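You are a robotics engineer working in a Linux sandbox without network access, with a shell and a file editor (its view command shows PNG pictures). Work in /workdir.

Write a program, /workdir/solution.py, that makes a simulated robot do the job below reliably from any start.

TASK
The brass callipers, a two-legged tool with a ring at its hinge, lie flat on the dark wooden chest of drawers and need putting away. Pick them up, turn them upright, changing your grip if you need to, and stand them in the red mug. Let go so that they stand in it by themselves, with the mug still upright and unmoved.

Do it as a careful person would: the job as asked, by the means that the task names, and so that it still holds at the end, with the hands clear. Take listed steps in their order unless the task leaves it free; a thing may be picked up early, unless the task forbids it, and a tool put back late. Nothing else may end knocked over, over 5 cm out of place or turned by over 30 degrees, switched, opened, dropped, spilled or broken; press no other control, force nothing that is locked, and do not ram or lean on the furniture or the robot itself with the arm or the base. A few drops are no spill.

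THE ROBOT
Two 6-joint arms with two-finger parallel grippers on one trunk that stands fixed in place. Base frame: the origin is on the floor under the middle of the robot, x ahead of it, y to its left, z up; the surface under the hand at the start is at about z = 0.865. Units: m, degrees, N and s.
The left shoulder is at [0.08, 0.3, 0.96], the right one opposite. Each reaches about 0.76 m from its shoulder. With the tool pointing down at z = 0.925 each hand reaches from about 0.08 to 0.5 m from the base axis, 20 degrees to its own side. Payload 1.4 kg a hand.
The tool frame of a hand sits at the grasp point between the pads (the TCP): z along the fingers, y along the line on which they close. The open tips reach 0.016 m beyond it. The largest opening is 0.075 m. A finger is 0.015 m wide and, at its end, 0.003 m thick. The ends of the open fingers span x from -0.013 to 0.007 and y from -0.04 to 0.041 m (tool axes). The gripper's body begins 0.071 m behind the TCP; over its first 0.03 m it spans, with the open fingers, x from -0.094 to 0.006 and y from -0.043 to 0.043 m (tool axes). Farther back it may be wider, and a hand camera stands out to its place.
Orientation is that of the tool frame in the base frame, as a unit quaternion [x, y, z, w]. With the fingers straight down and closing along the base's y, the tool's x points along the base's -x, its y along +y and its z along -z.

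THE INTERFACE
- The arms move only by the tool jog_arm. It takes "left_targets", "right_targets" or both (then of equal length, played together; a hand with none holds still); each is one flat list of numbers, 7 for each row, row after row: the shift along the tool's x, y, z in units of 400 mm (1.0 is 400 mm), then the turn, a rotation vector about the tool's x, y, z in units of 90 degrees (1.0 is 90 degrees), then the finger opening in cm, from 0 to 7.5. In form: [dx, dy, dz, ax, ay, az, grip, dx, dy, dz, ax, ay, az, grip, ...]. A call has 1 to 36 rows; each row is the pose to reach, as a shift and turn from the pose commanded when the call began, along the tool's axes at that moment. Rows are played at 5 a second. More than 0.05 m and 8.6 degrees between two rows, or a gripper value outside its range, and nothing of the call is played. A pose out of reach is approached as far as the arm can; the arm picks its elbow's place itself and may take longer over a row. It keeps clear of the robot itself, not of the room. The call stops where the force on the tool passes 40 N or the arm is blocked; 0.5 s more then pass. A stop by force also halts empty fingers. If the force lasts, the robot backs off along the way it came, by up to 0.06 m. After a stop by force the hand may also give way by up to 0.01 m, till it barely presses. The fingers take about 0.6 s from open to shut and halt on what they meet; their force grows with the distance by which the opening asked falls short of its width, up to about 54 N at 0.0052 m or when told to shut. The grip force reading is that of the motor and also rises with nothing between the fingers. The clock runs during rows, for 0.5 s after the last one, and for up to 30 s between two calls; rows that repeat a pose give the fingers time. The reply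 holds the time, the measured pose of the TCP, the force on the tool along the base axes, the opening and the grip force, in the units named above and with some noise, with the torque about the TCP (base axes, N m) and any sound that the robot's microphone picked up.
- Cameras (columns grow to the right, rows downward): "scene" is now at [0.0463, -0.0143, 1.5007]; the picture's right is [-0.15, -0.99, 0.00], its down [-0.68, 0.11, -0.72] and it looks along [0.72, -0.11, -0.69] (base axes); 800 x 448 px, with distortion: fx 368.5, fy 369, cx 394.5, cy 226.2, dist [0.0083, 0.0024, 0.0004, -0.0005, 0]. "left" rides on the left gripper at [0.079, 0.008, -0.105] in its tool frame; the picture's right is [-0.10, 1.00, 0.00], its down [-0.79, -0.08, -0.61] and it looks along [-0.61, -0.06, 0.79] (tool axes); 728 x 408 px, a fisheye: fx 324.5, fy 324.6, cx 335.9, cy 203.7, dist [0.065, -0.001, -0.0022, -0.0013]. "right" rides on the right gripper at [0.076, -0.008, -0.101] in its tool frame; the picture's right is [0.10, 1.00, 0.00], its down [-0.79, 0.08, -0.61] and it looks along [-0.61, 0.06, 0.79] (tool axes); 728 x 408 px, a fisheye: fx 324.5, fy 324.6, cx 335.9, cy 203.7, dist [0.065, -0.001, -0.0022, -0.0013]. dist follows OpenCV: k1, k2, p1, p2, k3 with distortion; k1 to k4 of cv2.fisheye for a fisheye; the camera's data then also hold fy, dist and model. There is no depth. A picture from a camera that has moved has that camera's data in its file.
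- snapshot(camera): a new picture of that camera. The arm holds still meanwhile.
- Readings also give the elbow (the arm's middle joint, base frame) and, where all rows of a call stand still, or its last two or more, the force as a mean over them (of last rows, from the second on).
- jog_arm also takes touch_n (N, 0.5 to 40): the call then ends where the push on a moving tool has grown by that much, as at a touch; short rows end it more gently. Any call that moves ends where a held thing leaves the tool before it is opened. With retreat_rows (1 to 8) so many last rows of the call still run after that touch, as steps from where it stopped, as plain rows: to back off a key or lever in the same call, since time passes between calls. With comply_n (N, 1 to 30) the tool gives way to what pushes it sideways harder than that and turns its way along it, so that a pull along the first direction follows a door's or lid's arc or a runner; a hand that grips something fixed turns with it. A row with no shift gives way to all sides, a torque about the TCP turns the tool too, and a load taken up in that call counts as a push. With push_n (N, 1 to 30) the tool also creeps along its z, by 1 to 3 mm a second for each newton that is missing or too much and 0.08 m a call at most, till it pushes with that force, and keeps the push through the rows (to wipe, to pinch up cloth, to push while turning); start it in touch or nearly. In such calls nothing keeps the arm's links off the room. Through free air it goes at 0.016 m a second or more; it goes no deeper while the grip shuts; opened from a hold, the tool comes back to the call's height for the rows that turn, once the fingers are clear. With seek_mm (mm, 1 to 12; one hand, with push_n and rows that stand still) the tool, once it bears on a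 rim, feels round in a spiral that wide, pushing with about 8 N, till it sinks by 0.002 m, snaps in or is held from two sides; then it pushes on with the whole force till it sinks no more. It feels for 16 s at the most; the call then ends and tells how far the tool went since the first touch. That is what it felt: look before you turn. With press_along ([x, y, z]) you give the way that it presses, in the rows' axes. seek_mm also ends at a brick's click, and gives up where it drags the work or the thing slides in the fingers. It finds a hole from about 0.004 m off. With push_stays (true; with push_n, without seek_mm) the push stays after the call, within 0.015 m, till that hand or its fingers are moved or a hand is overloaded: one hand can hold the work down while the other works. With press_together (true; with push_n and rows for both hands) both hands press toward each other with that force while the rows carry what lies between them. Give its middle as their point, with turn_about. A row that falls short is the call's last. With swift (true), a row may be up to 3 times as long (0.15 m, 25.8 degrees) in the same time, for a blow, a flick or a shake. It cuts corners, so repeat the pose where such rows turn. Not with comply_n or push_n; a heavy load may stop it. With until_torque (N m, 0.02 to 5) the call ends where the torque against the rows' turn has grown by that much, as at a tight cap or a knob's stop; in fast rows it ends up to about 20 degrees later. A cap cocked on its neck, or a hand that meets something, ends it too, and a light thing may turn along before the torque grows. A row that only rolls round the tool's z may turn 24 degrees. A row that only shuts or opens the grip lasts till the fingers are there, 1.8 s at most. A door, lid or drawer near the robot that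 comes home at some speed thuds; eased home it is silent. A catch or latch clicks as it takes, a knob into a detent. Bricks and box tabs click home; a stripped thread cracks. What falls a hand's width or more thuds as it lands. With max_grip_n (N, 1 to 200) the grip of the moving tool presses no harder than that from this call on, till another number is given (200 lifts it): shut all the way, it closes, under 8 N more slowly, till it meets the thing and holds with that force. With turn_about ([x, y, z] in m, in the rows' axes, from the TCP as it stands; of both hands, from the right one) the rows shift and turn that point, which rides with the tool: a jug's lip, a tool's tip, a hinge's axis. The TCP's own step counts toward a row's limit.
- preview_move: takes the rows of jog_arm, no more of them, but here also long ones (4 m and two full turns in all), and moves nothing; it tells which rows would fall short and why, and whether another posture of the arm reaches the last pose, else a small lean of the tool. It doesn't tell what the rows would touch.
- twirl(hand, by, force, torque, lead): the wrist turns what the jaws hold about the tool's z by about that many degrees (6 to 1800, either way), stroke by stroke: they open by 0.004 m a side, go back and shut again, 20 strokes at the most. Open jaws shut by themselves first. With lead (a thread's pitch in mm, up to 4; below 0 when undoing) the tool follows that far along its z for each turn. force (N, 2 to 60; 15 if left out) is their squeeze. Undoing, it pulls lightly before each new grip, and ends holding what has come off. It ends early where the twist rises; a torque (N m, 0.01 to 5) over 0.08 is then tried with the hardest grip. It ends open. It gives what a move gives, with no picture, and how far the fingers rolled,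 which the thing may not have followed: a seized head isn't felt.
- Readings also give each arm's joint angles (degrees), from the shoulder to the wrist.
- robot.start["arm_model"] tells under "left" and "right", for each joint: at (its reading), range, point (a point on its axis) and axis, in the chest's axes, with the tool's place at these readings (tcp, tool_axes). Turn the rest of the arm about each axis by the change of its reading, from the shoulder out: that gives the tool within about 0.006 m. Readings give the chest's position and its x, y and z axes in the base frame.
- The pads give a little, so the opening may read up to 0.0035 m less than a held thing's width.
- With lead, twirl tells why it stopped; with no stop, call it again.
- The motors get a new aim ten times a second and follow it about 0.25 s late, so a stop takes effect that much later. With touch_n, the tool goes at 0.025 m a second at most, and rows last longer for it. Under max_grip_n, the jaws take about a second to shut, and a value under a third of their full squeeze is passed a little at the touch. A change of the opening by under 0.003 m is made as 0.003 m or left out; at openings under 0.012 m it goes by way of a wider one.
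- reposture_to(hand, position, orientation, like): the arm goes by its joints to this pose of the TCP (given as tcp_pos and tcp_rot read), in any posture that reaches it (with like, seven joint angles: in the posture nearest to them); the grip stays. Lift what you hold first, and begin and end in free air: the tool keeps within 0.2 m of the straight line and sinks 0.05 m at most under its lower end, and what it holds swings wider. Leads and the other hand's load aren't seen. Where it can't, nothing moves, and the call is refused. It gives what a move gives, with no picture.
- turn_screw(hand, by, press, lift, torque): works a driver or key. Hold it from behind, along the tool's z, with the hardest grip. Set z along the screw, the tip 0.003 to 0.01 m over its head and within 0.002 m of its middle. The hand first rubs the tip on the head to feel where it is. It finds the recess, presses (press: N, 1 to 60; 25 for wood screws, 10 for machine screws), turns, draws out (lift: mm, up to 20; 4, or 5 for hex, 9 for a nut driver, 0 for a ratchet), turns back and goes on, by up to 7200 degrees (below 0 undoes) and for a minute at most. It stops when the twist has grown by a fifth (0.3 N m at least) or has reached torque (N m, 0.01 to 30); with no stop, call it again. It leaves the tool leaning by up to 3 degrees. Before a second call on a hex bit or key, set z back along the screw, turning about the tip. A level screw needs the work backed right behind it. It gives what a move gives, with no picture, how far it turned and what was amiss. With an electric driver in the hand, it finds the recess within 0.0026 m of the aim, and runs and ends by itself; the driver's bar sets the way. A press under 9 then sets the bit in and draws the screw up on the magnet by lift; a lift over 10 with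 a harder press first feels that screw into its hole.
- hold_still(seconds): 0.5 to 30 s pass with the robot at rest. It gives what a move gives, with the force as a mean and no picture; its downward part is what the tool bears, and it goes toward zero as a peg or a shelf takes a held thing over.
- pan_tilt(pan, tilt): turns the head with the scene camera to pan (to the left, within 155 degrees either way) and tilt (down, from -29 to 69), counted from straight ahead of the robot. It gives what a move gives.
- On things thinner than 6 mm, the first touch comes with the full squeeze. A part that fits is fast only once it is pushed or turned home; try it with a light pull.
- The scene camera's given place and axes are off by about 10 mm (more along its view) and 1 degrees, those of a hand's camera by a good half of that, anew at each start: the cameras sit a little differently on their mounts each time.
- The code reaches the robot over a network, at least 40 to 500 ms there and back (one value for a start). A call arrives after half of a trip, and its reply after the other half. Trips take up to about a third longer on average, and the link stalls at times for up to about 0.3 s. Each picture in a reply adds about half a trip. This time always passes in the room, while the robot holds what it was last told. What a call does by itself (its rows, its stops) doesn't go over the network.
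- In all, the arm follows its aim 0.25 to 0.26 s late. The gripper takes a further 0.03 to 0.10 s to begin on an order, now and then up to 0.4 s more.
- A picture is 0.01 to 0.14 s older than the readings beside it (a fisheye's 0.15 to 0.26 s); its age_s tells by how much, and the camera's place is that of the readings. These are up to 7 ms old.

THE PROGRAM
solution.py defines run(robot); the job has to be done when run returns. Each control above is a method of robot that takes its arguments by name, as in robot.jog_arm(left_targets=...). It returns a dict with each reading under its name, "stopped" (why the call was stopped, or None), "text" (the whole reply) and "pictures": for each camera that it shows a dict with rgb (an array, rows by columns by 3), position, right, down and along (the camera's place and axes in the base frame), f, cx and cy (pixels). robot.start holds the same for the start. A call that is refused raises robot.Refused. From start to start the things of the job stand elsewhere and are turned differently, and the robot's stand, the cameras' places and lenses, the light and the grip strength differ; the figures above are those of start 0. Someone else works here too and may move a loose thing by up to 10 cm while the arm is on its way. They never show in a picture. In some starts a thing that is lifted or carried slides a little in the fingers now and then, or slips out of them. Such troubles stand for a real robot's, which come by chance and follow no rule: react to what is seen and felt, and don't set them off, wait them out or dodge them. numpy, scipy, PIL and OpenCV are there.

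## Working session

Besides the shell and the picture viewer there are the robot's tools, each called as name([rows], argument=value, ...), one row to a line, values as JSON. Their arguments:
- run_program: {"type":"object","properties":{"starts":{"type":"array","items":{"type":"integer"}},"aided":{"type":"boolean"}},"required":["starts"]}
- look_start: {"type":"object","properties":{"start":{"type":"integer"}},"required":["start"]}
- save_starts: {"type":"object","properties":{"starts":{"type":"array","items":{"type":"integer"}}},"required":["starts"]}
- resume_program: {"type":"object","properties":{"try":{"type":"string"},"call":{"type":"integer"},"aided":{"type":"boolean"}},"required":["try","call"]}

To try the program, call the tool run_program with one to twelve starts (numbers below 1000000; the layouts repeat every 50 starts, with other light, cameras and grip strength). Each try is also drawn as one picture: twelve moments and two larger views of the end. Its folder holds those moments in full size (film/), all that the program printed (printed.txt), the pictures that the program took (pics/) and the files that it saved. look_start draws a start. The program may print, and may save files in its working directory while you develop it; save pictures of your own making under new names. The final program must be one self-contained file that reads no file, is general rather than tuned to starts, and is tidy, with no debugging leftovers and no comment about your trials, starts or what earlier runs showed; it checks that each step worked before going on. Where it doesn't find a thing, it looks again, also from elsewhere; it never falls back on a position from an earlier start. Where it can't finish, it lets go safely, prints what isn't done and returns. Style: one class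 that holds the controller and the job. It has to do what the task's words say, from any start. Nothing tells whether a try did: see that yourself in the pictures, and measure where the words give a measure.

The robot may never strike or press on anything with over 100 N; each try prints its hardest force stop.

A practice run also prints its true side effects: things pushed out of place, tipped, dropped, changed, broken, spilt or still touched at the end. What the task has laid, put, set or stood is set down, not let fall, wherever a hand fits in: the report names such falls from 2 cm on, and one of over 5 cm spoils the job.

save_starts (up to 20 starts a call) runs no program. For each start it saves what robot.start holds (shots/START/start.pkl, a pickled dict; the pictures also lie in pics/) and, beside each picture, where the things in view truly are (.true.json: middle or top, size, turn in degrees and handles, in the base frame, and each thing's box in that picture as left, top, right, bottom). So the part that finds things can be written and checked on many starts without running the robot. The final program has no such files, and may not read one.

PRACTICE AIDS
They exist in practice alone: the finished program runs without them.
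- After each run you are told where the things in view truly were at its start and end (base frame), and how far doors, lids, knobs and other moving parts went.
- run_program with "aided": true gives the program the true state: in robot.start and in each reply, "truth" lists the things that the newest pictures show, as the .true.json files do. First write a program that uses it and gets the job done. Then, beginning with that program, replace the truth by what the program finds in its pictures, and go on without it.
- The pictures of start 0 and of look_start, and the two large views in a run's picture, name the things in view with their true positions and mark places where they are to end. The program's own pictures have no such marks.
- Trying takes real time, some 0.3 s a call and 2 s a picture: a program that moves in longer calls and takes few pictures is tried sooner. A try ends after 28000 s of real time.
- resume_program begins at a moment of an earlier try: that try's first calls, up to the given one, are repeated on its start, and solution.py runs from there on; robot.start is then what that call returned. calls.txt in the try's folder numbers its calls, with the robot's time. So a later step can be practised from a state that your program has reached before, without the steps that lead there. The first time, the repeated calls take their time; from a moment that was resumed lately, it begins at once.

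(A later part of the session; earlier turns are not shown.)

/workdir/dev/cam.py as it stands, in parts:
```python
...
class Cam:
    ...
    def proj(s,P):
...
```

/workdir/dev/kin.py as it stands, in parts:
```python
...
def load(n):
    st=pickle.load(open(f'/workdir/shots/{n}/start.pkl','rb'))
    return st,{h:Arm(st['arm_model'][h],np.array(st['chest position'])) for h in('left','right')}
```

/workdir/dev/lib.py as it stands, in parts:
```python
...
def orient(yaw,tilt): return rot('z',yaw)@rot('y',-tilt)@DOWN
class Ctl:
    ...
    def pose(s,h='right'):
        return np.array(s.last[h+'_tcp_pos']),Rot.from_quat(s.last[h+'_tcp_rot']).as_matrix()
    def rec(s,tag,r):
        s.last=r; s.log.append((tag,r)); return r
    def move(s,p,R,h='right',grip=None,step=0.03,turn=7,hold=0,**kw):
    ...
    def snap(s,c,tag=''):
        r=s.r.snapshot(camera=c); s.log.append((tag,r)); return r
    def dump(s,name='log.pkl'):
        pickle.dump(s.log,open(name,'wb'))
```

View /workdir/dev/z.png

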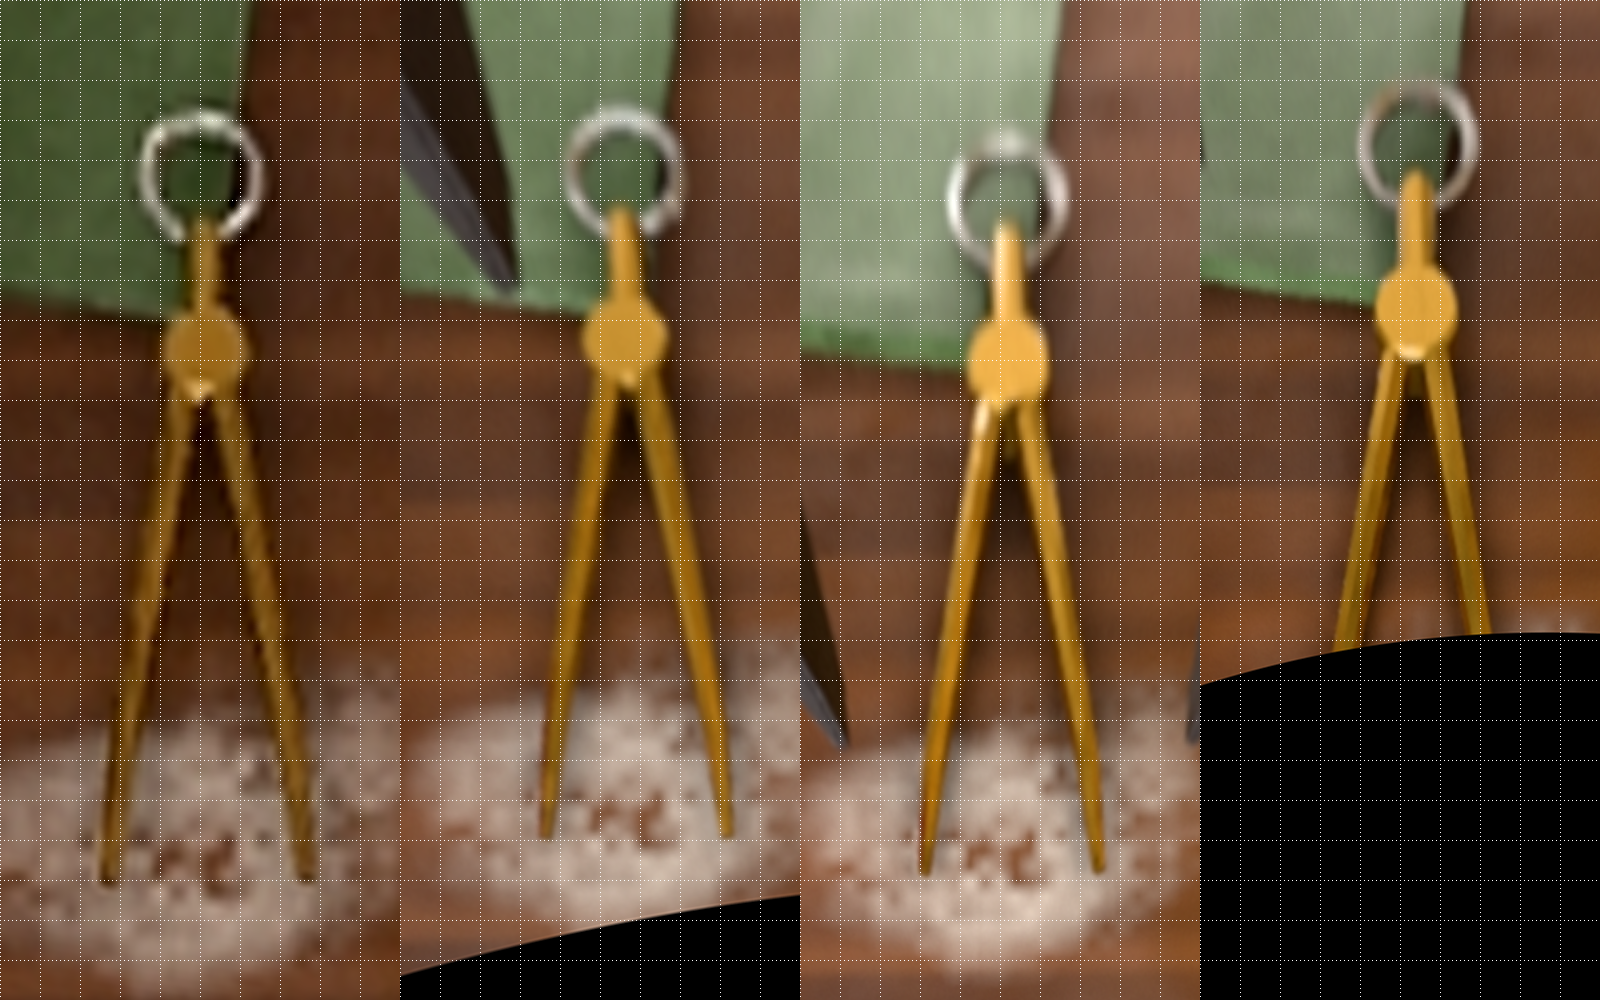

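View /workdir/dev/z2.png

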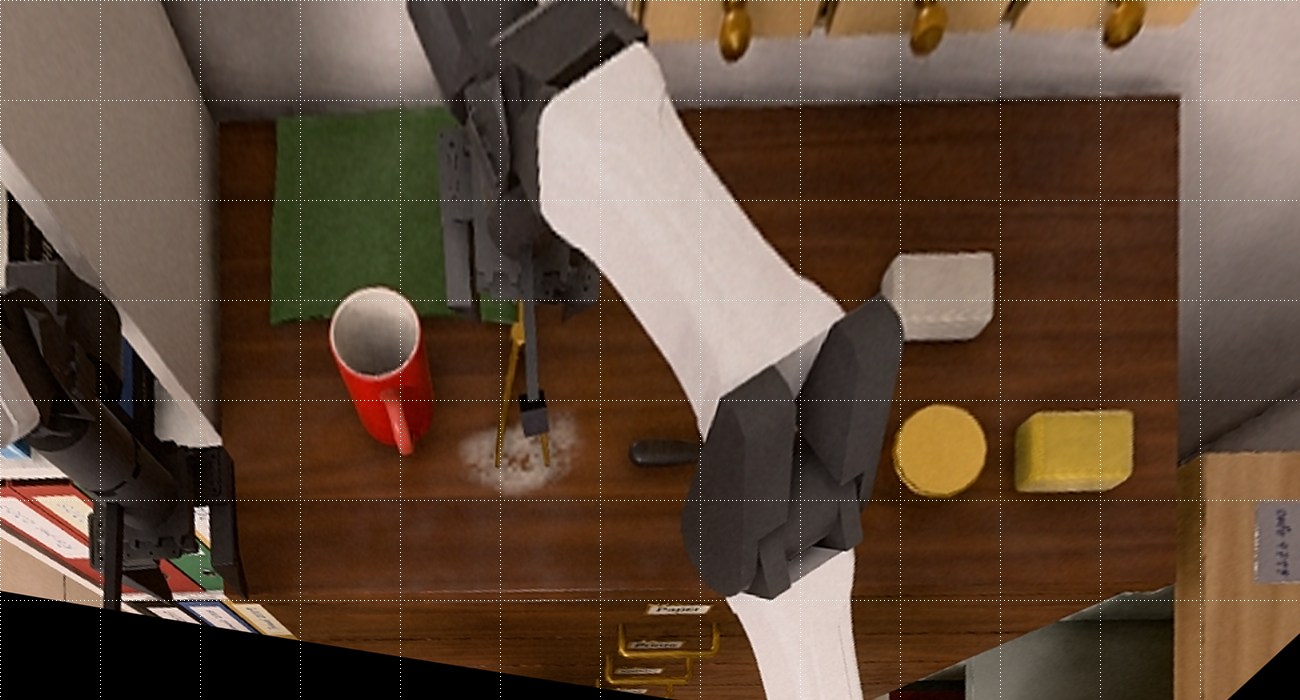

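```bash
cd /workdir; cat > dev/e2.py <<'E'
def thing(r,name):
    for t in r.get('truth',[]):
        if t['name']==name: return t
def show(c,cams=('scene',)):
    for k in cams: r=c.snap(k)
    t=thing(r,'brass map callipers'); print('   truth',t and {k:t[k] for k in t if k not in('name','box','size')})
    return t
def run(robot):
    c=Ctl(robot)
    t=thing(robot.start,'brass map callipers'); cc=np.array(t['centre'])
    p,R=c.pose()
    c.move(p+[0,0,0.08],R)
    R=orient(0,30); g=np.array([cc[0]-0.095+0.045,cc[1],0.865])
    tcp=g-R[:,2]*0.016
    c.move(tcp+[-0.06,0,0.08],R,grip=5.5)
    show(c,('right',))
    c.move(tcp+[0,0,0.025],R); c.move(tcp+[0,0,0.025],R)
    show(c,('right',))
    r=c.move(tcp+[0,0,-0.015],R,touch_n=5,step=0.005); print(r['text'][:200])
    show(c,('right',))
    p,R1=c.pose()
    r=c.move(p,R1,grip=0,hold=3); print(r['right_grip_force'])
    show(c,('right',))
    c.move(p+[-0.01,0,0.04],R1,step=0.01)
    show(c,('right','scene'))
    R2=orient(50,30)
    g2=np.array([cc[0]-0.18,-0.22,0.865]); tcp2=g2-R2[:,2]*0.016
    c.move(tcp2+[0,0,0.04],R2,step=0.02)
    show(c,('right','scene'))
    r=c.move(tcp2+[0,0,-0.015],R2,touch_n=5,step=0.005)
    p,R1=c.pose()
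    c.move(p,R1,grip=5.5,hold=3)
    c.move(p+[0,0,0.06],R1)
    t=show(c,('right',))
    yaw=t['yaw']+90; ax=np.array([np.cos(np.radians(yaw)),np.sin(np.radians(yaw)),0])
    h=np.array(t['centre'])+0.037*ax; h[2]=0.865
    R=orient(yaw,0); tcp=h-R[:,2]*0.016
    c.move(tcp+[0,0,0.04],R,grip=4); c.move(tcp+[0,0,0.025],R); c.move(tcp+[0,0,0.025],R)
    show(c,('right',))
    r=c.move(tcp+[0,0,-0.015],R,touch_n=5,step=0.005)
    show(c,('right',))
    p,R1=c.pose()
    r=c.move(p,R1,grip=0,hold=3); print(r['right_grip_force'])
    show(c,('right',))
    c.move(p+[0,0,0.05],R1,step=0.01)
    show(c,('right',))
    c.move([cc[0]-0.06,cc[1]-0.03,1.04],orient(30,85))
    show(c,('right','left','scene'))
    c.dump()
E
cat dev/lib.py dev/e2.py > solution.py
cat > dev/mont.py <<'E'
import sys,glob
from PIL import Image,ImageDraw
d=sorted(glob.glob(f'/workdir/runs/{sys.argv[1]}*'))[-1]
fs=[f for f in sorted(glob.glob(d+'/pics/*.png')) if '000_' not in f]
if len(sys.argv)>2: fs=eval('fs['+sys.argv[2]+']')
w,h=533,299
W=Image.new('RGB',(w*3,h*((len(fs)+2)//3)))
for i,f in enumerate(fs):
    im=Image.open(f).resize((w,h),Image.LANCZOS); ImageDraw.Draw(im).text((3,3),f.split('/')[-1],fill=(0,255,255)); W.paste(im,(i%3*w,i//3*h))
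W.save('/workdir/dev/z.png'); print(d,len(fs))
E
```

```text
(no output)
```

run_program(starts=[4], aided=true)

```text
start 4: the program ran to its end; ended at 34 s after 34 calls; force stops 0; side effects: none; picture: runs/004_start4/film.png
truly, at the start (base frame, m): brass map callipers middle [0.623, -0.02, 0.872], turned -90.0 degrees; red mug top [0.487, 0.204, 0.872], turned -129.0 degrees; magnifying glass middle [0.54, -0.22, 0.874], turned -90.0 degrees; wax tin middle [0.53, -0.42, 0.876], turned -90.0 degrees; mug middle [0.476, 0.19, 0.912], turned -129.0 degrees; plan chest paper drawer middle [0.578, -0.19, 0.754], slid to 0.0 (shut 0.0, open 0.344); duster middle [0.53, -0.55, 0.88]; polishing pad middle [0.68, -0.42, 0.88]; plan chest prints drawer middle [0.578, -0.19, 0.632], slid to 0.0 (shut 0.0, open 0.344); book middle [0.652, 0.403, 0.9], turned -90.0 degrees; book middle [0.656, 0.432, 0.901], turned -90.0 degrees; book middle [0.662, 0.493, 0.911], turned -90.0 degrees; book middle [0.68, 0.463, 0.918], turned -90.0 degrees; wax drawer middle [0.776, -0.3, 1.071], slid to -0.0 (shut 0.0, open 0.104); book middle [0.657, 0.547, 0.893], turned -90.0 degrees; plan chest railways drawer middle [0.578, -0.19, 0.51], slid to 0.0 (shut 0.0, open 0.344)
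truly, at the end (base frame, m): brass map callipers middle [0.623, -0.02, 0.872], turned -90.0 degrees; red mug top [0.487, 0.204, 0.872], turned -129.0 degrees; mug middle [0.476, 0.19, 0.912], turned -129.0 degrees; thread drawer middle [0.776, -0.169, 1.071], slid to 0.0 (shut 0.0, open 0.104); magnifying glass middle [0.54, -0.22, 0.874], turned -90.0 degrees; corners drawer middle [0.776, -0.169, 1.162], slid to -0.0 (shut 0.0, open 0.104); plan chest paper drawer middle [0.578, -0.19, 0.754], slid to 0.0 (shut 0.0, open 0.344); pressing felt middle [0.781, 0.098, 0.868], its own corners [[0.678, 0.232, 0.868], [0.674, -0.025, 0.867], [0.876, -0.032, 0.868], [0.881, 0.224, 0.868]], 100% lying open; chalk drawer middle [0.776, -0.169, 1.253], slid to -0.0 (shut 0.0, open 0.104); wax drawer middle [0.776, -0.3, 1.071], slid to -0.0 (shut 0.0, open 0.104); screws drawer middle [0.776, -0.3, 1.162], slid to 0.0 (shut 0.0, open 0.104); book middle [0.652, 0.403, 0.9], turned -90.0 degrees; book middle [0.656, 0.432, 0.901], turned -90.0 degrees; bands drawer middle [0.776, -0.3, 1.253], slid to -0.0 (shut 0.0, open 0.104); wax tin middle [0.53, -0.42, 0.876], turned -90.0 degrees; book middle [0.662, 0.493, 0.911], turned -90.0 degrees
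truly, parts that move: plan chest paper drawer slides from 0 (shut) to 344 (open) mm: 0 at the start, 0 to 0 on the way, 0 at the end; plan chest prints drawer slides from 0 (shut) to 344 (open) mm: 0 at the start, 0 to 0 on the way, 0 at the end; wax drawer slides from 0 (shut) to 104 (open) mm: -0 at the start, -0 to -0 on the way, -0 at the end; plan chest railways drawer slides from 0 (shut) to 344 (open) mm: 0 at the start, 0 to 0 on the way, 0 at the end; thread drawer slides from 0 (shut) to 104 (open) mm: 0 at the start, 0 to 0 on the way, 0 at the end; cord drawer slides from 0 (shut) to 104 (open) mm: -0 at the start, -0 to -0 on the way, -0 at the end; corners drawer slides from 0 (shut) to 104 (open) mm: -0 at the start, -0 to -0 on the way, -0 at the end; chalk drawer slides from 0 (shut) to 104 (open) mm: -0 at the start, -0 to -0 on the way, -0 at the end
 [-2.0, -1.0, 0.7] gap 0.0 None t 10.3
43.1
   truth {'centre': [0.623, -0.02, 0.872], 'yaw': -90.0, 'tilt': 88, 'foot_top_z': [0.863, 0.88]}
move right [ 0.5553 -0.0187  0.9432] err [  7.5  -0.5 -27.9] [ 0.4 -0.1  0.5] F [-3.1, -1.4, 1.7] gap 0.0 None t 11.6
   truth {'centre': [0.623, -0.02, 0.872], 'yaw': -90.0, 'tilt': 88, 'foot_top_z': [0.863, 0.88]}
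move right [ 0.4379 -0.2261  0.9189] err [ 2.3 -0.7 -5.3] [-0.5  0.6 -0.2] F [4.3, 1.7, 1.3] gap 0.0 None t 15.4
   truth {'centre': [0.623, -0.02, 0.872], 'yaw': -90.0, 'tilt': 88, 'foot_top_z': [0.863, 0.88]}
move right [ 0.4379 -0.2261  0.8639] err [-2.5 -0.5 15.6] [-0.2 -0.4  0.1] F [1.2, -0.2, 0.0] gap 0.0 stopped in row 10 (right hand): the force on the tool changed by as much as was asked; the commanded pose now lies on the row's line, as far along as the tool got t 18.8
move right [ 0.4354 -0.2266  0.8795] err [-4.2  3.1  3.2] [0.9 1.  0.3] F [-1.2, 0.6, 2.0] gap 0.0547 None t 20.6
move right [ 0.4354 -0.2266  0.9395] err [ 0.9 -1.3 -8.8] [-0.5  0.4 -0.1] F [0.8, 0.1, -4.8] gap 0.0547 None t 21.7
   truth {'centre': [0.623, -0.02, 0.872], 'yaw': -90.0, 'tilt': 88, 'foot_top_z': [0.863, 0.88]}
move right [ 0.66  -0.02   0.921] err [-113.4 -112.2   14. ] [  6.5 -16.4  26.2] F [3.2, 0.0, 0.6] gap 0.0395 None t 23.9
move right [ 0.66  -0.02   0.906] err [-116.2 -112.7   27.9] [  6.4 -15.5  25.9] F [-3.2, -1.5, 0.2] gap 0.0395 None t 24.8
move right [ 0.66  -0.02   0.906] err [-114.8 -112.1   29.6] [  6.  -16.   25.5] F [-4.4, -2.6, -0.3] gap 0.0395 None t 25.9
   truth {'centre': [0.623, -0.02, 0.872], 'yaw': -90.0, 'tilt': 88, 'foot_top_z': [0.863, 0.88]}
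move right [ 0.66  -0.02   0.866] err [-114.8 -111.7   69.8] [  6.3 -16.   25.6] F [-3.2, -1.3, 0.9] gap 0.0395 None t 27.0
   truth {'centre': [0.623, -0.02, 0.872], 'yaw': -90.0, 'tilt': 88, 'foot_top_z': [0.863, 0.88]}
move right [ 0.5452 -0.1317  0.9358] err [0.  0.1 0. ] [ 0.   0.  -0.4] F [-1.7, -0.9, 0.1] gap 0.0 None t 29.0
45.8
   truth {'centre': [0.623, -0.02, 0.872], 'yaw': -90.0, 'tilt': 88, 'foot_top_z': [0.863, 0.88]}
move right [ 0.5452 -0.1317  0.9858] err [ -0.6   0.2 -48.7] [ 0.   0.  -0.4] F [-2.2, -1.7, 0.9] gap 0.0 None t 30.1
   truth {'centre': [0.623, -0.02, 0.872], 'yaw': -90.0, 'tilt': 88, 'foot_top_z': [0.863, 0.88]}
move right [ 0.563 -0.05   1.04 ] err [ 0.7  0.3 -7. ] [-0.8  0.9 -0.2] F [4.6, 1.9, 0.1] gap 0.0 None t 33.1
   truth {'centre': [0.623, -0.02, 0.872], 'yaw': -90.0, 'tilt': 88, 'foot_top_z': [0.863, 0.88]}
```

```bash
cd /workdir; head -32 runs/004_start4/printed.txt | cut -c1-220; python3 dev/mont.py 004 0:6
```

```text
move right [ 0.3979 -0.2997  0.9656] err [-0.4 -0.2 -5.4] [-0.   0.8 -0. ] F [-3.0, -0.7, -2.1] gap 0.0749 None t 1.3
move right [ 0.505  -0.02    0.9589] err [-0.6 -1.1 10.3] [ 0.4 -0.9  0.3] F [-0.9, -1.8, 1.2] gap 0.0551 None t 4.2
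   truth {'centre': [0.623, -0.02, 0.872], 'yaw': -90.0, 'tilt': 88, 'foot_top_z': [0.863, 0.88]}
move right [ 0.565  -0.02    0.9039] err [-1.5  0.   1.6] [-0.1 -0.4 -0.5] F [0.4, 1.2, 0.2] gap 0.0551 None t 5.7
move right [ 0.565  -0.02    0.9039] err [0.1 1.1 0.2] [ 0.  -0.5 -0.6] F [-5.3, -2.7, 0.2] gap 0.0551 None t 6.6
   truth {'centre': [0.623, -0.02, 0.872], 'yaw': -90.0, 'tilt': 88, 'foot_top_z': [0.863, 0.88]}
move right [ 0.565  -0.02    0.8639] err [ 0.3  1.3 39.3] [-0.1 -0.6 -0.6] F [-5.9, -3.3, -0.9] gap 0.0551 stopped in row 3 (right hand): the force on the tool changed by as much as was asked; the commanded pose now lies
time: 8.2
left_tcp_pos: [0.3068, 0.2998, 0.8861]
left_tcp_rot: [0.006, 1.0, 0.004, 0.004]
left_wrist_force: [-0.2, -0.3, 0.2]
left_moment: [-0.01, -0.02, 0.0]
left_finger_gap: 0.0749
left_grip_force: 
   truth {'centre': [0.623, -0.02, 0.872], 'yaw': -90.0, 'tilt': 88, 'foot_top_z': [0.863, 0.88]}
move right [ 0.5653 -0.0187  0.9032] err [0.2 0.6 3.5] [ 0.4 -0.1  0.3] F [-2.0, -1.0, 0.7] gap 0.0 None t 10.3
43.1
   truth {'centre': [0.623, -0.02, 0.872], 'yaw': -90.0, 'tilt': 88, 'foot_top_z': [0.863, 0.88]}
move right [ 0.5553 -0.0187  0.9432] err [  7.5  -0.5 -27.9] [ 0.4 -0.1  0.5] F [-3.1, -1.4, 1.7] gap 0.0 None t 11.6
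   truth {'centre': [0.623, -0.02, 0.872], 'yaw': -90.0, 'tilt': 88, 'foot_top_z': [0.863, 0.88]}
move right [ 0.4379 -0.2261  0.9189] err [ 2.3 -0.7 -5.3] [-0.5  0.6 -0.2] F [4.3, 1.7, 1.3] gap 0.0 None t 15.4
   truth {'centre': [0.623, -0.02, 0.872], 'yaw': -90.0, 'tilt': 88, 'foot_top_z': [0.863, 0.88]}
move right [ 0.4379 -0.2261  0.8639] err [-2.5 -0.5 15.6] [-0.2 -0.4  0.1] F [1.2, -0.2, 0.0] gap 0.0 stopped in row 10 (right hand): the force on the tool changed by as much as was asked; the commanded pose now lies on 
move right [ 0.4354 -0.2266  0.8795] err [-4.2  3.1  3.2] [0.9 1.  0.3] F [-1.2, 0.6, 2.0] gap 0.0547 None t 20.6
move right [ 0.4354 -0.2266  0.9395] err [ 0.9 -1.3 -8.8] [-0.5  0.4 -0.1] F [0.8, 0.1, -4.8] gap 0.0547 None t 21.7
   truth {'centre': [0.623, -0.02, 0.872], 'yaw': -90.0, 'tilt': 88, 'foot_top_z': [0.863, 0.88]}
move right [ 0.66  -0.02   0.921] err [-113.4 -112.2   14. ] [  6.5 -16.4  26.2] F [3.2, 0.0, 0.6] gap 0.0395 None t 23.9
move right [ 0.66  -0.02   0.906] err [-116.2 -112.7   27.9] [  6.4 -15.5  25.9] F [-3.2, -1.5, 0.2] gap 0.0395 None t 24.8
move right [ 0.66  -0.02   0.906] err [-114.8 -112.1   29.6] [  6.  -16.   25.5] F [-4.4, -2.6, -0.3] gap 0.0395 None t 25.9
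   truth {'centre': [0.623, -0.02, 0.872], 'yaw': -90.0, 'tilt': 88, 'foot_top_z': [0.863, 0.88]}
move right [ 0.66  -0.02   0.866] err [-114.8 -111.7   69.8] [  6.3 -16.   25.6] F [-3.2, -1.3, 0.9] gap 0.0395 None t 27.0
   truth {'centre': [0.623, -0.02, 0.872], 'yaw': -90.0, 'tilt': 88, 'foot_top_z': [0.863, 0.88]}
/workdir/runs/004_start4 6
```

View /workdir/dev/z.png

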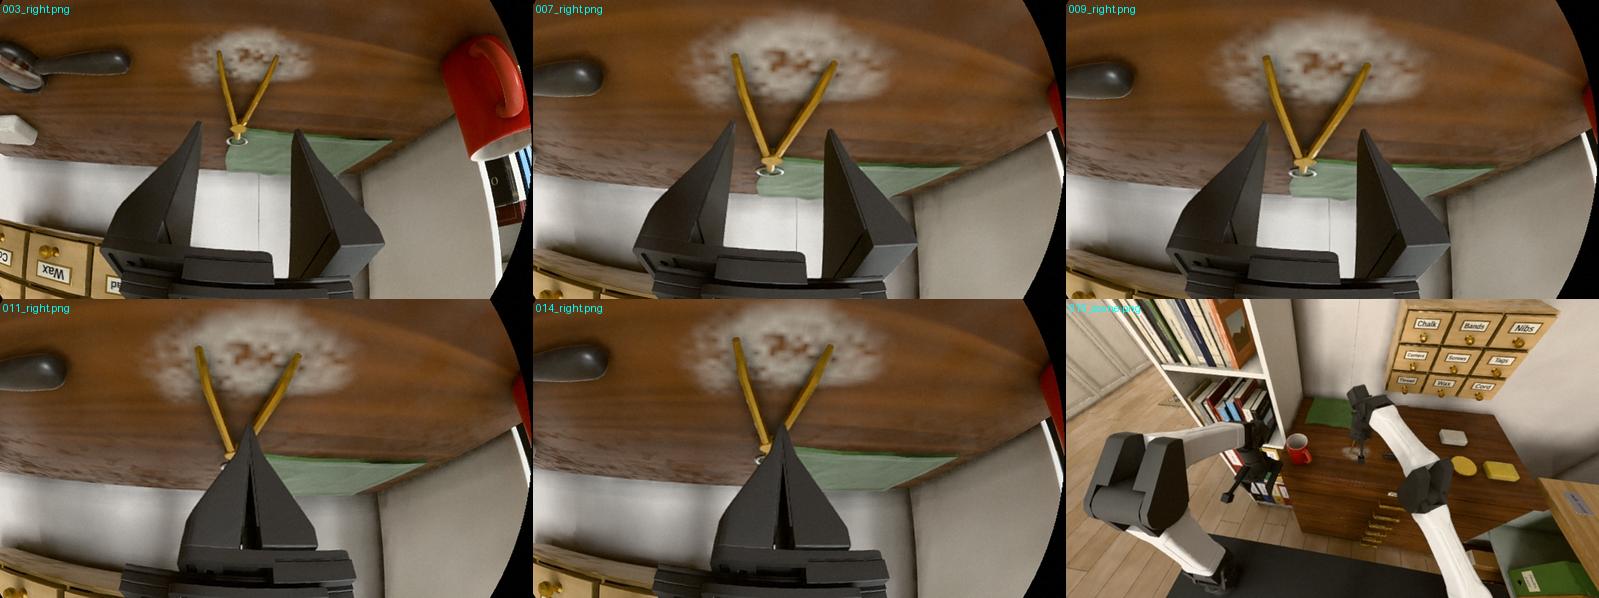

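```bash
cd /workdir; cat > dev/e3.py <<'E'
def step(c,dz,n=1,**kw):
    p0,R0=c.pose(); d=R0.T@np.array([0,0,dz]); rows=[]
    for i in range(1,n+1): rows+=[*(d*i/n/0.4),0,0,0,c.grip['right']]
    r=c.rec('step',c.r.jog_arm(right_targets=[float(x) for x in rows],**kw)); c.cz+=dz
    p,R=c.pose()
    print('%6.1f'%(c.cz*1000),np.round(p*1000,1),np.round(Rot.from_matrix(R@c.Rref.T).as_rotvec(degrees=True),1),r['right_wrist_force'],r['right_moment'],(r['stopped'] or '')[:60])
def run(robot):
    c=Ctl(robot)
    p,R=c.pose()
    c.move(p+[0,0,0.08],R)
    for pos,R in(([0.58,-0.09,0.91],orient(10,35)),([0.45,-0.2,0.91],orient(20,0))):
        c.Rref=R
        c.move(np.array(pos)+[-0.03,0,0.04],R,grip=4)
        c.move(pos,R); c.cz=pos[2]
        for i in range(13): step(c,-0.004)
        c.snap('right')
        for i in range(7): step(c,0.004)
        step(c,0.03,3)
        print('touch'); step(c,-0.01,2)
        step(c,-0.05,10,touch_n=8)
        c.snap('right')
        step(c,0.05,3)
        print('push'); step(c,-0.03,3)
        p0,_=c.pose()
        r=c.rec('push',c.r.jog_arm(right_targets=[0,0,0,0,0,0,4]*10,push_n=4)); print(r['right_tcp_pos'],r['right_wrist_force'],r['stopped'],r['text'][:80])
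        c.snap('right')
        step(c,0.05,3)
    c.dump()
E
cat dev/lib.py dev/e3.py > solution.py
```

```text
(no output)
```

run_program(starts=[4], aided=true)

```text
start 4: the program ran to its end; ended at 69 s after 65 calls; force stops 0; side effects: none; picture: runs/005_start4/film.png
truly, at the start (base frame, m): brass map callipers middle [0.623, -0.02, 0.872], turned -90.0 degrees; red mug top [0.487, 0.204, 0.872], turned -129.0 degrees; magnifying glass middle [0.54, -0.22, 0.874], turned -90.0 degrees; wax tin middle [0.53, -0.42, 0.876], turned -90.0 degrees; mug middle [0.476, 0.19, 0.912], turned -129.0 degrees; plan chest paper drawer middle [0.578, -0.19, 0.754], slid to 0.0 (shut 0.0, open 0.344); duster middle [0.53, -0.55, 0.88]; polishing pad middle [0.68, -0.42, 0.88]; plan chest prints drawer middle [0.578, -0.19, 0.632], slid to 0.0 (shut 0.0, open 0.344); book middle [0.652, 0.403, 0.9], turned -90.0 degrees; book middle [0.656, 0.432, 0.901], turned -90.0 degrees; book middle [0.662, 0.493, 0.911], turned -90.0 degrees; book middle [0.68, 0.463, 0.918], turned -90.0 degrees; wax drawer middle [0.776, -0.3, 1.071], slid to -0.0 (shut 0.0, open 0.104); book middle [0.657, 0.547, 0.893], turned -90.0 degrees; plan chest railways drawer middle [0.578, -0.19, 0.51], slid to 0.0 (shut 0.0, open 0.344)
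truly, at the end (base frame, m): brass map callipers middle [0.623, -0.02, 0.872], turned -90.0 degrees; red mug top [0.487, 0.204, 0.872], turned -129.0 degrees; magnifying glass middle [0.54, -0.22, 0.874], turned -90.0 degrees; mug middle [0.476, 0.19, 0.912], turned -129.0 degrees; plan chest paper drawer middle [0.578, -0.19, 0.754], slid to 0.0 (shut 0.0, open 0.344); wax tin middle [0.53, -0.42, 0.876], turned -90.0 degrees; plan chest prints drawer middle [0.578, -0.19, 0.632], slid to 0.0 (shut 0.0, open 0.344); polishing pad middle [0.68, -0.42, 0.88]; book middle [0.652, 0.403, 0.9], turned -90.0 degrees; duster middle [0.53, -0.55, 0.88]; thread drawer middle [0.776, -0.169, 1.071], slid to 0.0 (shut 0.0, open 0.104); book middle [0.656, 0.432, 0.901], turned -90.0 degrees; wax drawer middle [0.776, -0.3, 1.071], slid to -0.0 (shut 0.0, open 0.104); book middle [0.662, 0.493, 0.911], turned -90.0 degrees; book middle [0.68, 0.463, 0.918], turned -90.0 degrees; corners drawer middle [0.776, -0.169, 1.162], slid to -0.0 (shut 0.0, open 0.104)
truly, parts that move: plan chest paper drawer slides from 0 (shut) to 344 (open) mm: 0 at the start, 0 to 0 on the way, 0 at the end; plan chest prints drawer slides from 0 (shut) to 344 (open) mm: 0 at the start, 0 to 0 on the way, 0 at the end; wax drawer slides from 0 (shut) to 104 (open) mm: -0 at the start, -0 to -0 on the way, -0 at the end; plan chest railways drawer slides from 0 (shut) to 344 (open) mm: 0 at the start, 0 to 0 on the way, 0 at the end; thread drawer slides from 0 (shut) to 104 (open) mm: 0 at the start, 0 to 0 on the way, 0 at the end; cord drawer slides from 0 (shut) to 104 (open) mm: -0 at the start, -0 to -0 on the way, -0 at the end; corners drawer slides from 0 (shut) to 104 (open) mm: -0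 at the start, -0 to -0 on the way, -0 at the end; screws drawer slides from 0 (shut) to 104 (open) mm: 0 at the start, 0 to 0 on the way, 0 at the end
-4.2 -0.8  7.1] [ 0.  -0.2  0.1] F [-2.3, -0.2, 0.4] gap 0.0399 None t 38.4
 906.0 [ 449.2 -199.7  916.1] [ 0.3 -1.   0.2] [-0.6, 0.2, 1.8] [-0.04, 0.01, -0.04] 
 902.0 [ 449.3 -199.8  911.9] [ 0.3 -1.   0.2] [-0.3, 1.2, 1.0] [-0.03, 0.02, -0.04] 
 898.0 [ 448.9 -199.3  907.2] [ 0.3 -0.9  0.2] [-5.9, -1.4, -0.3] [-0.05, -0.01, 0.0] 
 894.0 [ 449.3 -199.9  903.5] [ 0.3 -1.   0.2] [-0.8, 0.0, 0.4] [-0.06, 0.04, -0.06] 
 890.0 [ 449.3 -199.9  900.3] [ 0.3 -1.   0.2] [-0.5, 0.9, 2.1] [-0.02, 0.04, -0.03] 
 886.0 [ 449.8 -199.9  896.7] [ 0.4 -1.1  0.2] [0.7, -0.1, 2.2] [-0.04, 0.03, -0.02] 
 882.0 [ 449.9 -200.   892.4] [ 0.4 -1.1  0.2] [-2.9, -0.2, 0.4] [-0.07, 0.06, -0.1] 
 878.0 [ 449.9 -199.7  888.6] [ 0.4 -1.1  0.2] [0.0, 0.5, 0.9] [-0.01, 0.03, -0.05] 
 874.0 [ 448.9 -199.5  884.2] [ 0.3 -1.   0.2] [-5.8, -1.6, 0.4] [0.0, -0.02, 0.03] 
 870.0 [ 450.1 -199.7  882.3] [ 0.4 -1.1  0.2] [0.6, 1.1, 2.0] [-0.04, -0.03, -0.04] 
 866.0 [ 450.2 -199.7  882.1] [ 0.4 -1.1  0.2] [0.9, 1.0, 5.6] [-0.04, 0.0, 0.0] 
 862.0 [ 450.2 -199.6  881.9] [ 0.3 -1.2  0.2] [6.1, 2.3, 7.7] [-0.09, -0.01, -0.04] 
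 858.0 [ 450.  -199.8  881.6] [ 0.4 -1.4  0.2] [6.2, 1.7, 10.5] [-0.17, 0.0, 0.0] 
 862.0 [ 449.9 -199.8  881.9] [ 0.4 -1.4  0.2] [3.4, 1.7, 6.8] [-0.14, -0.07, 0.0] 
 866.0 [ 449.8 -199.7  882. ] [ 0.4 -1.4  0.2] [0.3, 2.0, 4.8] [-0.12, 0.0, 0.0] 
 870.0 [ 449.7 -199.7  882.2] [ 0.4 -1.3  0.2] [-2.2, -0.2, 2.9] [-0.06, -0.06, 0.0] 
 874.0 [ 449.7 -199.9  882.5] [ 0.3 -1.1  0.2] [-1.7, 0.6, 0.1] [-0.05, -0.03, -0.04] 
 878.0 [ 448.7 -200.   884.8] [ 0.3 -0.9  0.2] [-5.1, -1.8, -1.2] [-0.03, -0.03, -0.05] 
 882.0 [ 448.  -200.2  887.3] [ 0.2 -0.7  0.2] [-5.4, -1.4, -0.3] [0.0, -0.03, -0.05] 
 886.0 [ 448.2 -200.2  890.7] [ 0.2 -0.5  0.2] [-5.7, -0.7, -2.0] [-0.02, -0.05, -0.02] 
 916.0 [ 447.2 -200.9  916.6] [0.1 0.1 0.2] [-6.9, -0.9, -2.6] [-0.04, -0.04, -0.01] 
touch
 906.0 [ 449.4 -200.3  911.8] [ 0.2 -0.4  0.1] [2.9, 0.9, 2.0] [-0.05, 0.04, -0.04] 
 856.0 [ 448.5 -200.   882.7] [ 0.2 -0.5  0.1] [-3.1, -1.0, -0.9] [-0.07, -0.03, 0.01] stopped in row 9 (right hand): the force on the tool changed
 906.0 [ 448.8 -200.1  929.8] [ 0.  -0.1  0.1] [-3.7, -2.0, -2.3] [0.01, -0.04, 0.03] 
push
 876.0 [ 449.5 -199.6  903.2] [ 0.2 -0.3  0.1] [3.7, 1.0, 2.1] [-0.02, 0.11, -0.03] 
[0.4511, -0.1995, 0.8823] [5.4, 1.9, 6.4] None time: 67.3
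left_tcp_pos: [0.3067, 0.3, 0.886]
left_tcp_rot: [0.006, 1.0, 0.004, 
 926.0 [ 448.8 -200.8  917.4] [0. 0. 0.] [1.7, 2.0, 0.4] [-0.01, -0.05, -0.04]
```

```bash
cd /workdir; cat runs/005_start4/printed.txt | cut -c1-170
```

```text
move right [ 0.3979 -0.2997  0.9656] err [-0.6 -0.2 -5.3] [-0.   0.9 -0. ] F [-3.1, -0.7, -2.2] gap 0.0749 None t 1.2
move right [ 0.55 -0.09  0.95] err [-1.1 -2.2 10.6] [ 0.1 -0.8  0.1] F [-10.2, -5.3, -2.3] gap 0.0399 None t 3.9
move right [ 0.58 -0.09  0.91] err [-2.6  2.2 -1.2] [-0.1  0.1 -0.3] F [-9.7, -3.4, -1.6] gap 0.0399 None t 5.0
 906.0 [579.  -87.3 906.8] [-0.1 -0.1 -0.3] [-4.5, -0.6, -1.1] [-0.03, 0.04, -0.05] 
 902.0 [582.7 -86.  908. ] [ 0.4 -1.1 -0.3] [0.9, 1.1, 1.8] [-0.04, 0.07, -0.04] 
 898.0 [581.9 -86.5 903.1] [ 0.2 -0.8 -0.2] [-3.6, -0.1, 1.3] [-0.04, 0.04, -0.08] 
 894.0 [583.1 -85.6 900.2] [ 0.4 -1.1 -0.3] [-0.3, -0.5, 2.2] [-0.06, 0.05, -0.07] 
 890.0 [581.7 -86.9 894.2] [ 0.2 -0.7 -0.2] [0.5, 1.4, 1.5] [-0.03, 0.07, -0.06] 
 886.0 [581.9 -86.7 891.7] [ 0.3 -1.  -0.3] [-1.0, 1.1, 1.9] [-0.06, 0.08, -0.06] 
 882.0 [582.2 -86.3 886.4] [ 0.2 -0.9 -0.2] [-1.0, -0.3, 1.9] [-0.02, 0.06, -0.08] 
 878.0 [581.7 -86.5 883.2] [ 0.2 -0.9 -0.2] [-0.9, 0.1, 1.3] [-0.05, 0.04, -0.05] 
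 874.0 [582.2 -86.7 882.6] [ 0.3 -1.  -0.3] [3.3, 2.0, 4.5] [-0.01, -0.01, -0.05] 
 870.0 [582.3 -86.8 882.3] [ 0.3 -1.  -0.3] [4.0, 2.6, 5.9] [-0.11, 0.07, -0.12] 
 866.0 [582.3 -86.7 882.1] [ 0.3 -1.1 -0.2] [3.1, 2.8, 8.0] [-0.09, 0.06, -0.16] 
 862.0 [582.2 -86.6 881.7] [ 0.6 -1.6 -0.2] [0.9, 1.5, 6.6] [-0.08, -0.01, -0.12] 
 858.0 [582.2 -86.6 881.3] [ 0.6 -1.7 -0.2] [0.2, 1.0, 9.2] [-0.19, 0.17, -0.14] 
 862.0 [582.1 -86.6 881.7] [ 0.6 -1.7 -0.2] [0.4, 1.5, 7.6] [-0.13, 0.09, -0.13] 
 866.0 [582.1 -86.7 881.9] [ 0.6 -1.7 -0.2] [-1.1, 1.3, 4.5] [-0.08, -0.06, -0.2] 
 870.0 [582.  -86.7 882.1] [ 0.6 -1.6 -0.2] [-7.1, -2.8, 2.3] [-0.03, -0.07, -0.11] 
 874.0 [582.  -86.7 882.7] [ 0.6 -1.6 -0.2] [-4.5, -1.2, 0.1] [0.01, -0.07, -0.09] 
 878.0 [582.4 -86.5 882.4] [ 0.4 -1.1 -0.2] [-10.9, -4.5, -0.9] [0.01, -0.05, -0.07] 
 882.0 [581.8 -87.1 883. ] [ 0.2 -1.  -0.2] [-4.6, -2.3, -1.0] [0.03, -0.08, -0.07] 
 886.0 [581.8 -87.1 886.2] [ 0.2 -0.9 -0.2] [-6.2, -2.3, -0.5] [0.03, -0.07, -0.06] 
 916.0 [582.6 -87.  914.6] [-0.  -0.4 -0.3] [-4.5, -2.3, -2.2] [0.03, -0.11, -0.01] 
touch
 906.0 [582.3 -87.  909.2] [-0.  -0.5 -0.3] [-4.6, -1.5, -0.2] [-0.03, 0.01, -0.01] 
 856.0 [582.7 -87.2 882.7] [ 0.1 -0.7 -0.3] [-6.7, -2.0, -2.6] [0.01, -0.1, -0.02] stopped in row 9 (right hand): the force on the tool changed
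 906.0 [582.4 -86.8 928.8] [-0.2 -0.1 -0.2] [-3.5, -0.6, -2.6] [-0.01, -0.1, 0.01] 
push
 876.0 [582.2 -86.7 904. ] [-0.2 -0.2 -0.2] [3.8, 1.5, 1.3] [-0.02, 0.04, -0.01] 
[0.5974, -0.0835, 0.8827] [-8.1, -2.8, -1.2] None time: 33.5
left_tcp_pos: [0.3068, 0.3, 0.8861]
left_tcp_rot: [0.006, 1.0, 0.004,
 926.0 [599.2 -83.7 929.7] [ 0.1 -0.6 -0.5] [-13.7, -5.7, -4.2] [0.05, -0.1, -0.04] 
move right [ 0.42 -0.2   0.95] err [ 2.9 -1.  -5.3] [-0.5  0.8  0.1] F [-2.8, -0.1, -1.8] gap 0.0399 None t 37.3
move right [ 0.45 -0.2   0.91] err [-4.2 -0.8  7.1] [ 0.  -0.2  0.1] F [-2.3, -0.2, 0.4] gap 0.0399 None t 38.4
 906.0 [ 449.2 -199.7  916.1] [ 0.3 -1.   0.2] [-0.6, 0.2, 1.8] [-0.04, 0.01, -0.04] 
 902.0 [ 449.3 -199.8  911.9] [ 0.3 -1.   0.2] [-0.3, 1.2, 1.0] [-0.03, 0.02, -0.04] 
 898.0 [ 448.9 -199.3  907.2] [ 0.3 -0.9  0.2] [-5.9, -1.4, -0.3] [-0.05, -0.01, 0.0] 
 894.0 [ 449.3 -199.9  903.5] [ 0.3 -1.   0.2] [-0.8, 0.0, 0.4] [-0.06, 0.04, -0.06] 
 890.0 [ 449.3 -199.9  900.3] [ 0.3 -1.   0.2] [-0.5, 0.9, 2.1] [-0.02, 0.04, -0.03] 
 886.0 [ 449.8 -199.9  896.7] [ 0.4 -1.1  0.2] [0.7, -0.1, 2.2] [-0.04, 0.03, -0.02] 
 882.0 [ 449.9 -200.   892.4] [ 0.4 -1.1  0.2] [-2.9, -0.2, 0.4] [-0.07, 0.06, -0.1] 
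 878.0 [ 449.9 -199.7  888.6] [ 0.4 -1.1  0.2] [0.0, 0.5, 0.9] [-0.01, 0.03, -0.05] 
 874.0 [ 448.9 -199.5  884.2] [ 0.3 -1.   0.2] [-5.8, -1.6, 0.4] [0.0, -0.02, 0.03] 
 870.0 [ 450.1 -199.7  882.3] [ 0.4 -1.1  0.2] [0.6, 1.1, 2.0] [-0.04, -0.03, -0.04] 
 866.0 [ 450.2 -199.7  882.1] [ 0.4 -1.1  0.2] [0.9, 1.0, 5.6] [-0.04, 0.0, 0.0] 
 862.0 [ 450.2 -199.6  881.9] [ 0.3 -1.2  0.2] [6.1, 2.3, 7.7] [-0.09, -0.01, -0.04] 
 858.0 [ 450.  -199.8  881.6] [ 0.4 -1.4  0.2] [6.2, 1.7, 10.5] [-0.17, 0.0, 0.0] 
 862.0 [ 449.9 -199.8  881.9] [ 0.4 -1.4  0.2] [3.4, 1.7, 6.8] [-0.14, -0.07, 0.0] 
 866.0 [ 449.8 -199.7  882. ] [ 0.4 -1.4  0.2] [0.3, 2.0, 4.8] [-0.12, 0.0, 0.0] 
 870.0 [ 449.7 -199.7  882.2] [ 0.4 -1.3  0.2] [-2.2, -0.2, 2.9] [-0.06, -0.06, 0.0] 
 874.0 [ 449.7 -199.9  882.5] [ 0.3 -1.1  0.2] [-1.7, 0.6, 0.1] [-0.05, -0.03, -0.04] 
 878.0 [ 448.7 -200.   884.8] [ 0.3 -0.9  0.2] [-5.1, -1.8, -1.2] [-0.03, -0.03, -0.05] 
 882.0 [ 448.  -200.2  887.3] [ 0.2 -0.7  0.2] [-5.4, -1.4, -0.3] [0.0, -0.03, -0.05] 
 886.0 [ 448.2 -200.2  890.7] [ 0.2 -0.5  0.2] [-5.7, -0.7, -2.0] [-0.02, -0.05, -0.02] 
 916.0 [ 447.2 -200.9  916.6] [0.1 0.1 0.2] [-6.9, -0.9, -2.6] [-0.04, -0.04, -0.01] 
touch
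 906.0 [ 449.4 -200.3  911.8] [ 0.2 -0.4  0.1] [2.9, 0.9, 2.0] [-0.05, 0.04, -0.04] 
 856.0 [ 448.5 -200.   882.7] [ 0.2 -0.5  0.1] [-3.1, -1.0, -0.9] [-0.07, -0.03, 0.01] stopped in row 9 (right hand): the force on the tool changed
 906.0 [ 448.8 -200.1  929.8] [ 0.  -0.1  0.1] [-3.7, -2.0, -2.3] [0.01, -0.04, 0.03] 
push
 876.0 [ 449.5 -199.6  903.2] [ 0.2 -0.3  0.1] [3.7, 1.0, 2.1] [-0.02, 0.11, -0.03] 
[0.4511, -0.1995, 0.8823] [5.4, 1.9, 6.4] None time: 67.3
left_tcp_pos: [0.3067, 0.3, 0.886]
left_tcp_rot: [0.006, 1.0, 0.004, 
 926.0 [ 448.8 -200.8  917.4] [0. 0. 0.] [1.7, 2.0, 0.4] [-0.01, -0.05, -0.04] 
```

```bash
cd /workdir/dev; cat > t3.py <<'E'
from cam import *
import pickle
from scipy.spatial.transform import Rotation as Rot
from PIL import Image
tiles=[]
for s in range(12):
    st=pickle.load(open(f'../shots/{s}/start.pkl','rb'))
    h='right'
    c=Cam(st['pictures'][h]); p=np.array(st[h+'_tcp_pos']); R=Rot.from_quat(st[h+'_tcp_rot']).as_matrix()
    print(s,np.round(R.T@(c.pos-p)*1000,1),np.round(R.T@c.R[:,2],3),c.f,c.c,c.k,c.rgb.shape)
    uv=c.proj(p+np.array([[0.007,-0.0375,0.016],[0.007,0.0375,0.016]])@R.T)
    for u in uv:
        x,y=np.round(u).astype(int)
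        im=cv2.resize(c.rgb[y-25:y+25,x-25:x+25],None,fx=5,fy=5,interpolation=cv2.INTER_CUBIC)
        cv2.circle(im,(127,127),3,(0,255,0),-1); tiles.append(im)
Image.fromarray(np.vstack([np.hstack(tiles[i:i+6]) for i in range(0,24,6)])).save('z.png')
E
python3 t3.py
```

```text
0 [  76.3   -7.2 -100.2] [-0.609  0.06   0.791] [324.5 324.6] [335.9 203.7] [ 0.065  -0.001  -0.0022 -0.0013] (408, 728, 3)
1 [  79.3   -7.9 -104.5] [-0.609  0.059  0.791] [324.5 324.6] [335.9 203.7] [ 0.065  -0.001  -0.0022 -0.0013] (408, 728, 3)
2 [  78.9   -8.3 -104.6] [-0.608  0.061  0.792] [324.5 324.6] [335.9 203.7] [ 0.065  -0.001  -0.0022 -0.0013] (408, 728, 3)
3 [  79.3   -7.6 -104.5] [-0.609  0.061  0.791] [324.5 324.6] [335.9 203.7] [ 0.065  -0.001  -0.0022 -0.0013] (408, 728, 3)
4 [  79.5   -7.7 -104.6] [-0.61   0.061  0.79 ] [324.5 324.6] [335.9 203.7] [ 0.065  -0.001  -0.0022 -0.0013] (408, 728, 3)
5 [  79.4   -7.9 -104.4] [-0.611  0.061  0.789] [324.5 324.6] [335.9 203.7] [ 0.065  -0.001  -0.0022 -0.0013] (408, 728, 3)
6 [  79.    -7.8 -104.7] [-0.609  0.06   0.791] [324.5 324.6] [335.9 203.7] [ 0.065  -0.001  -0.0022 -0.0013] (408, 728, 3)
7 [  79.1   -8.3 -104.5] [-0.61  0.06  0.79] [324.5 324.6] [335.9 203.7] [ 0.065  -0.001  -0.0022 -0.0013] (408, 728, 3)
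8 [  79.5   -8.3 -104.6] [-0.61   0.061  0.79 ] [324.5 324.6] [335.9 203.7] [ 0.065  -0.001  -0.0022 -0.0013] (408, 728, 3)
9 [  79.2   -8.2 -104.8] [-0.608  0.059  0.792] [324.5 324.6] [335.9 203.7] [ 0.065  -0.001  -0.0022 -0.0013] (408, 728, 3)
10 [  79.6   -7.9 -104.5] [-0.607  0.06   0.792] [324.5 324.6] [335.9 203.7] [ 0.065  -0.001  -0.0022 -0.0013] (408, 728, 3)
11 [  79.    -8.2 -104.4] [-0.609  0.062  0.791] [324.5 324.6] [335.9 203.7] [ 0.065  -0.001  -0.0022 -0.0013] (408, 728, 3)
```

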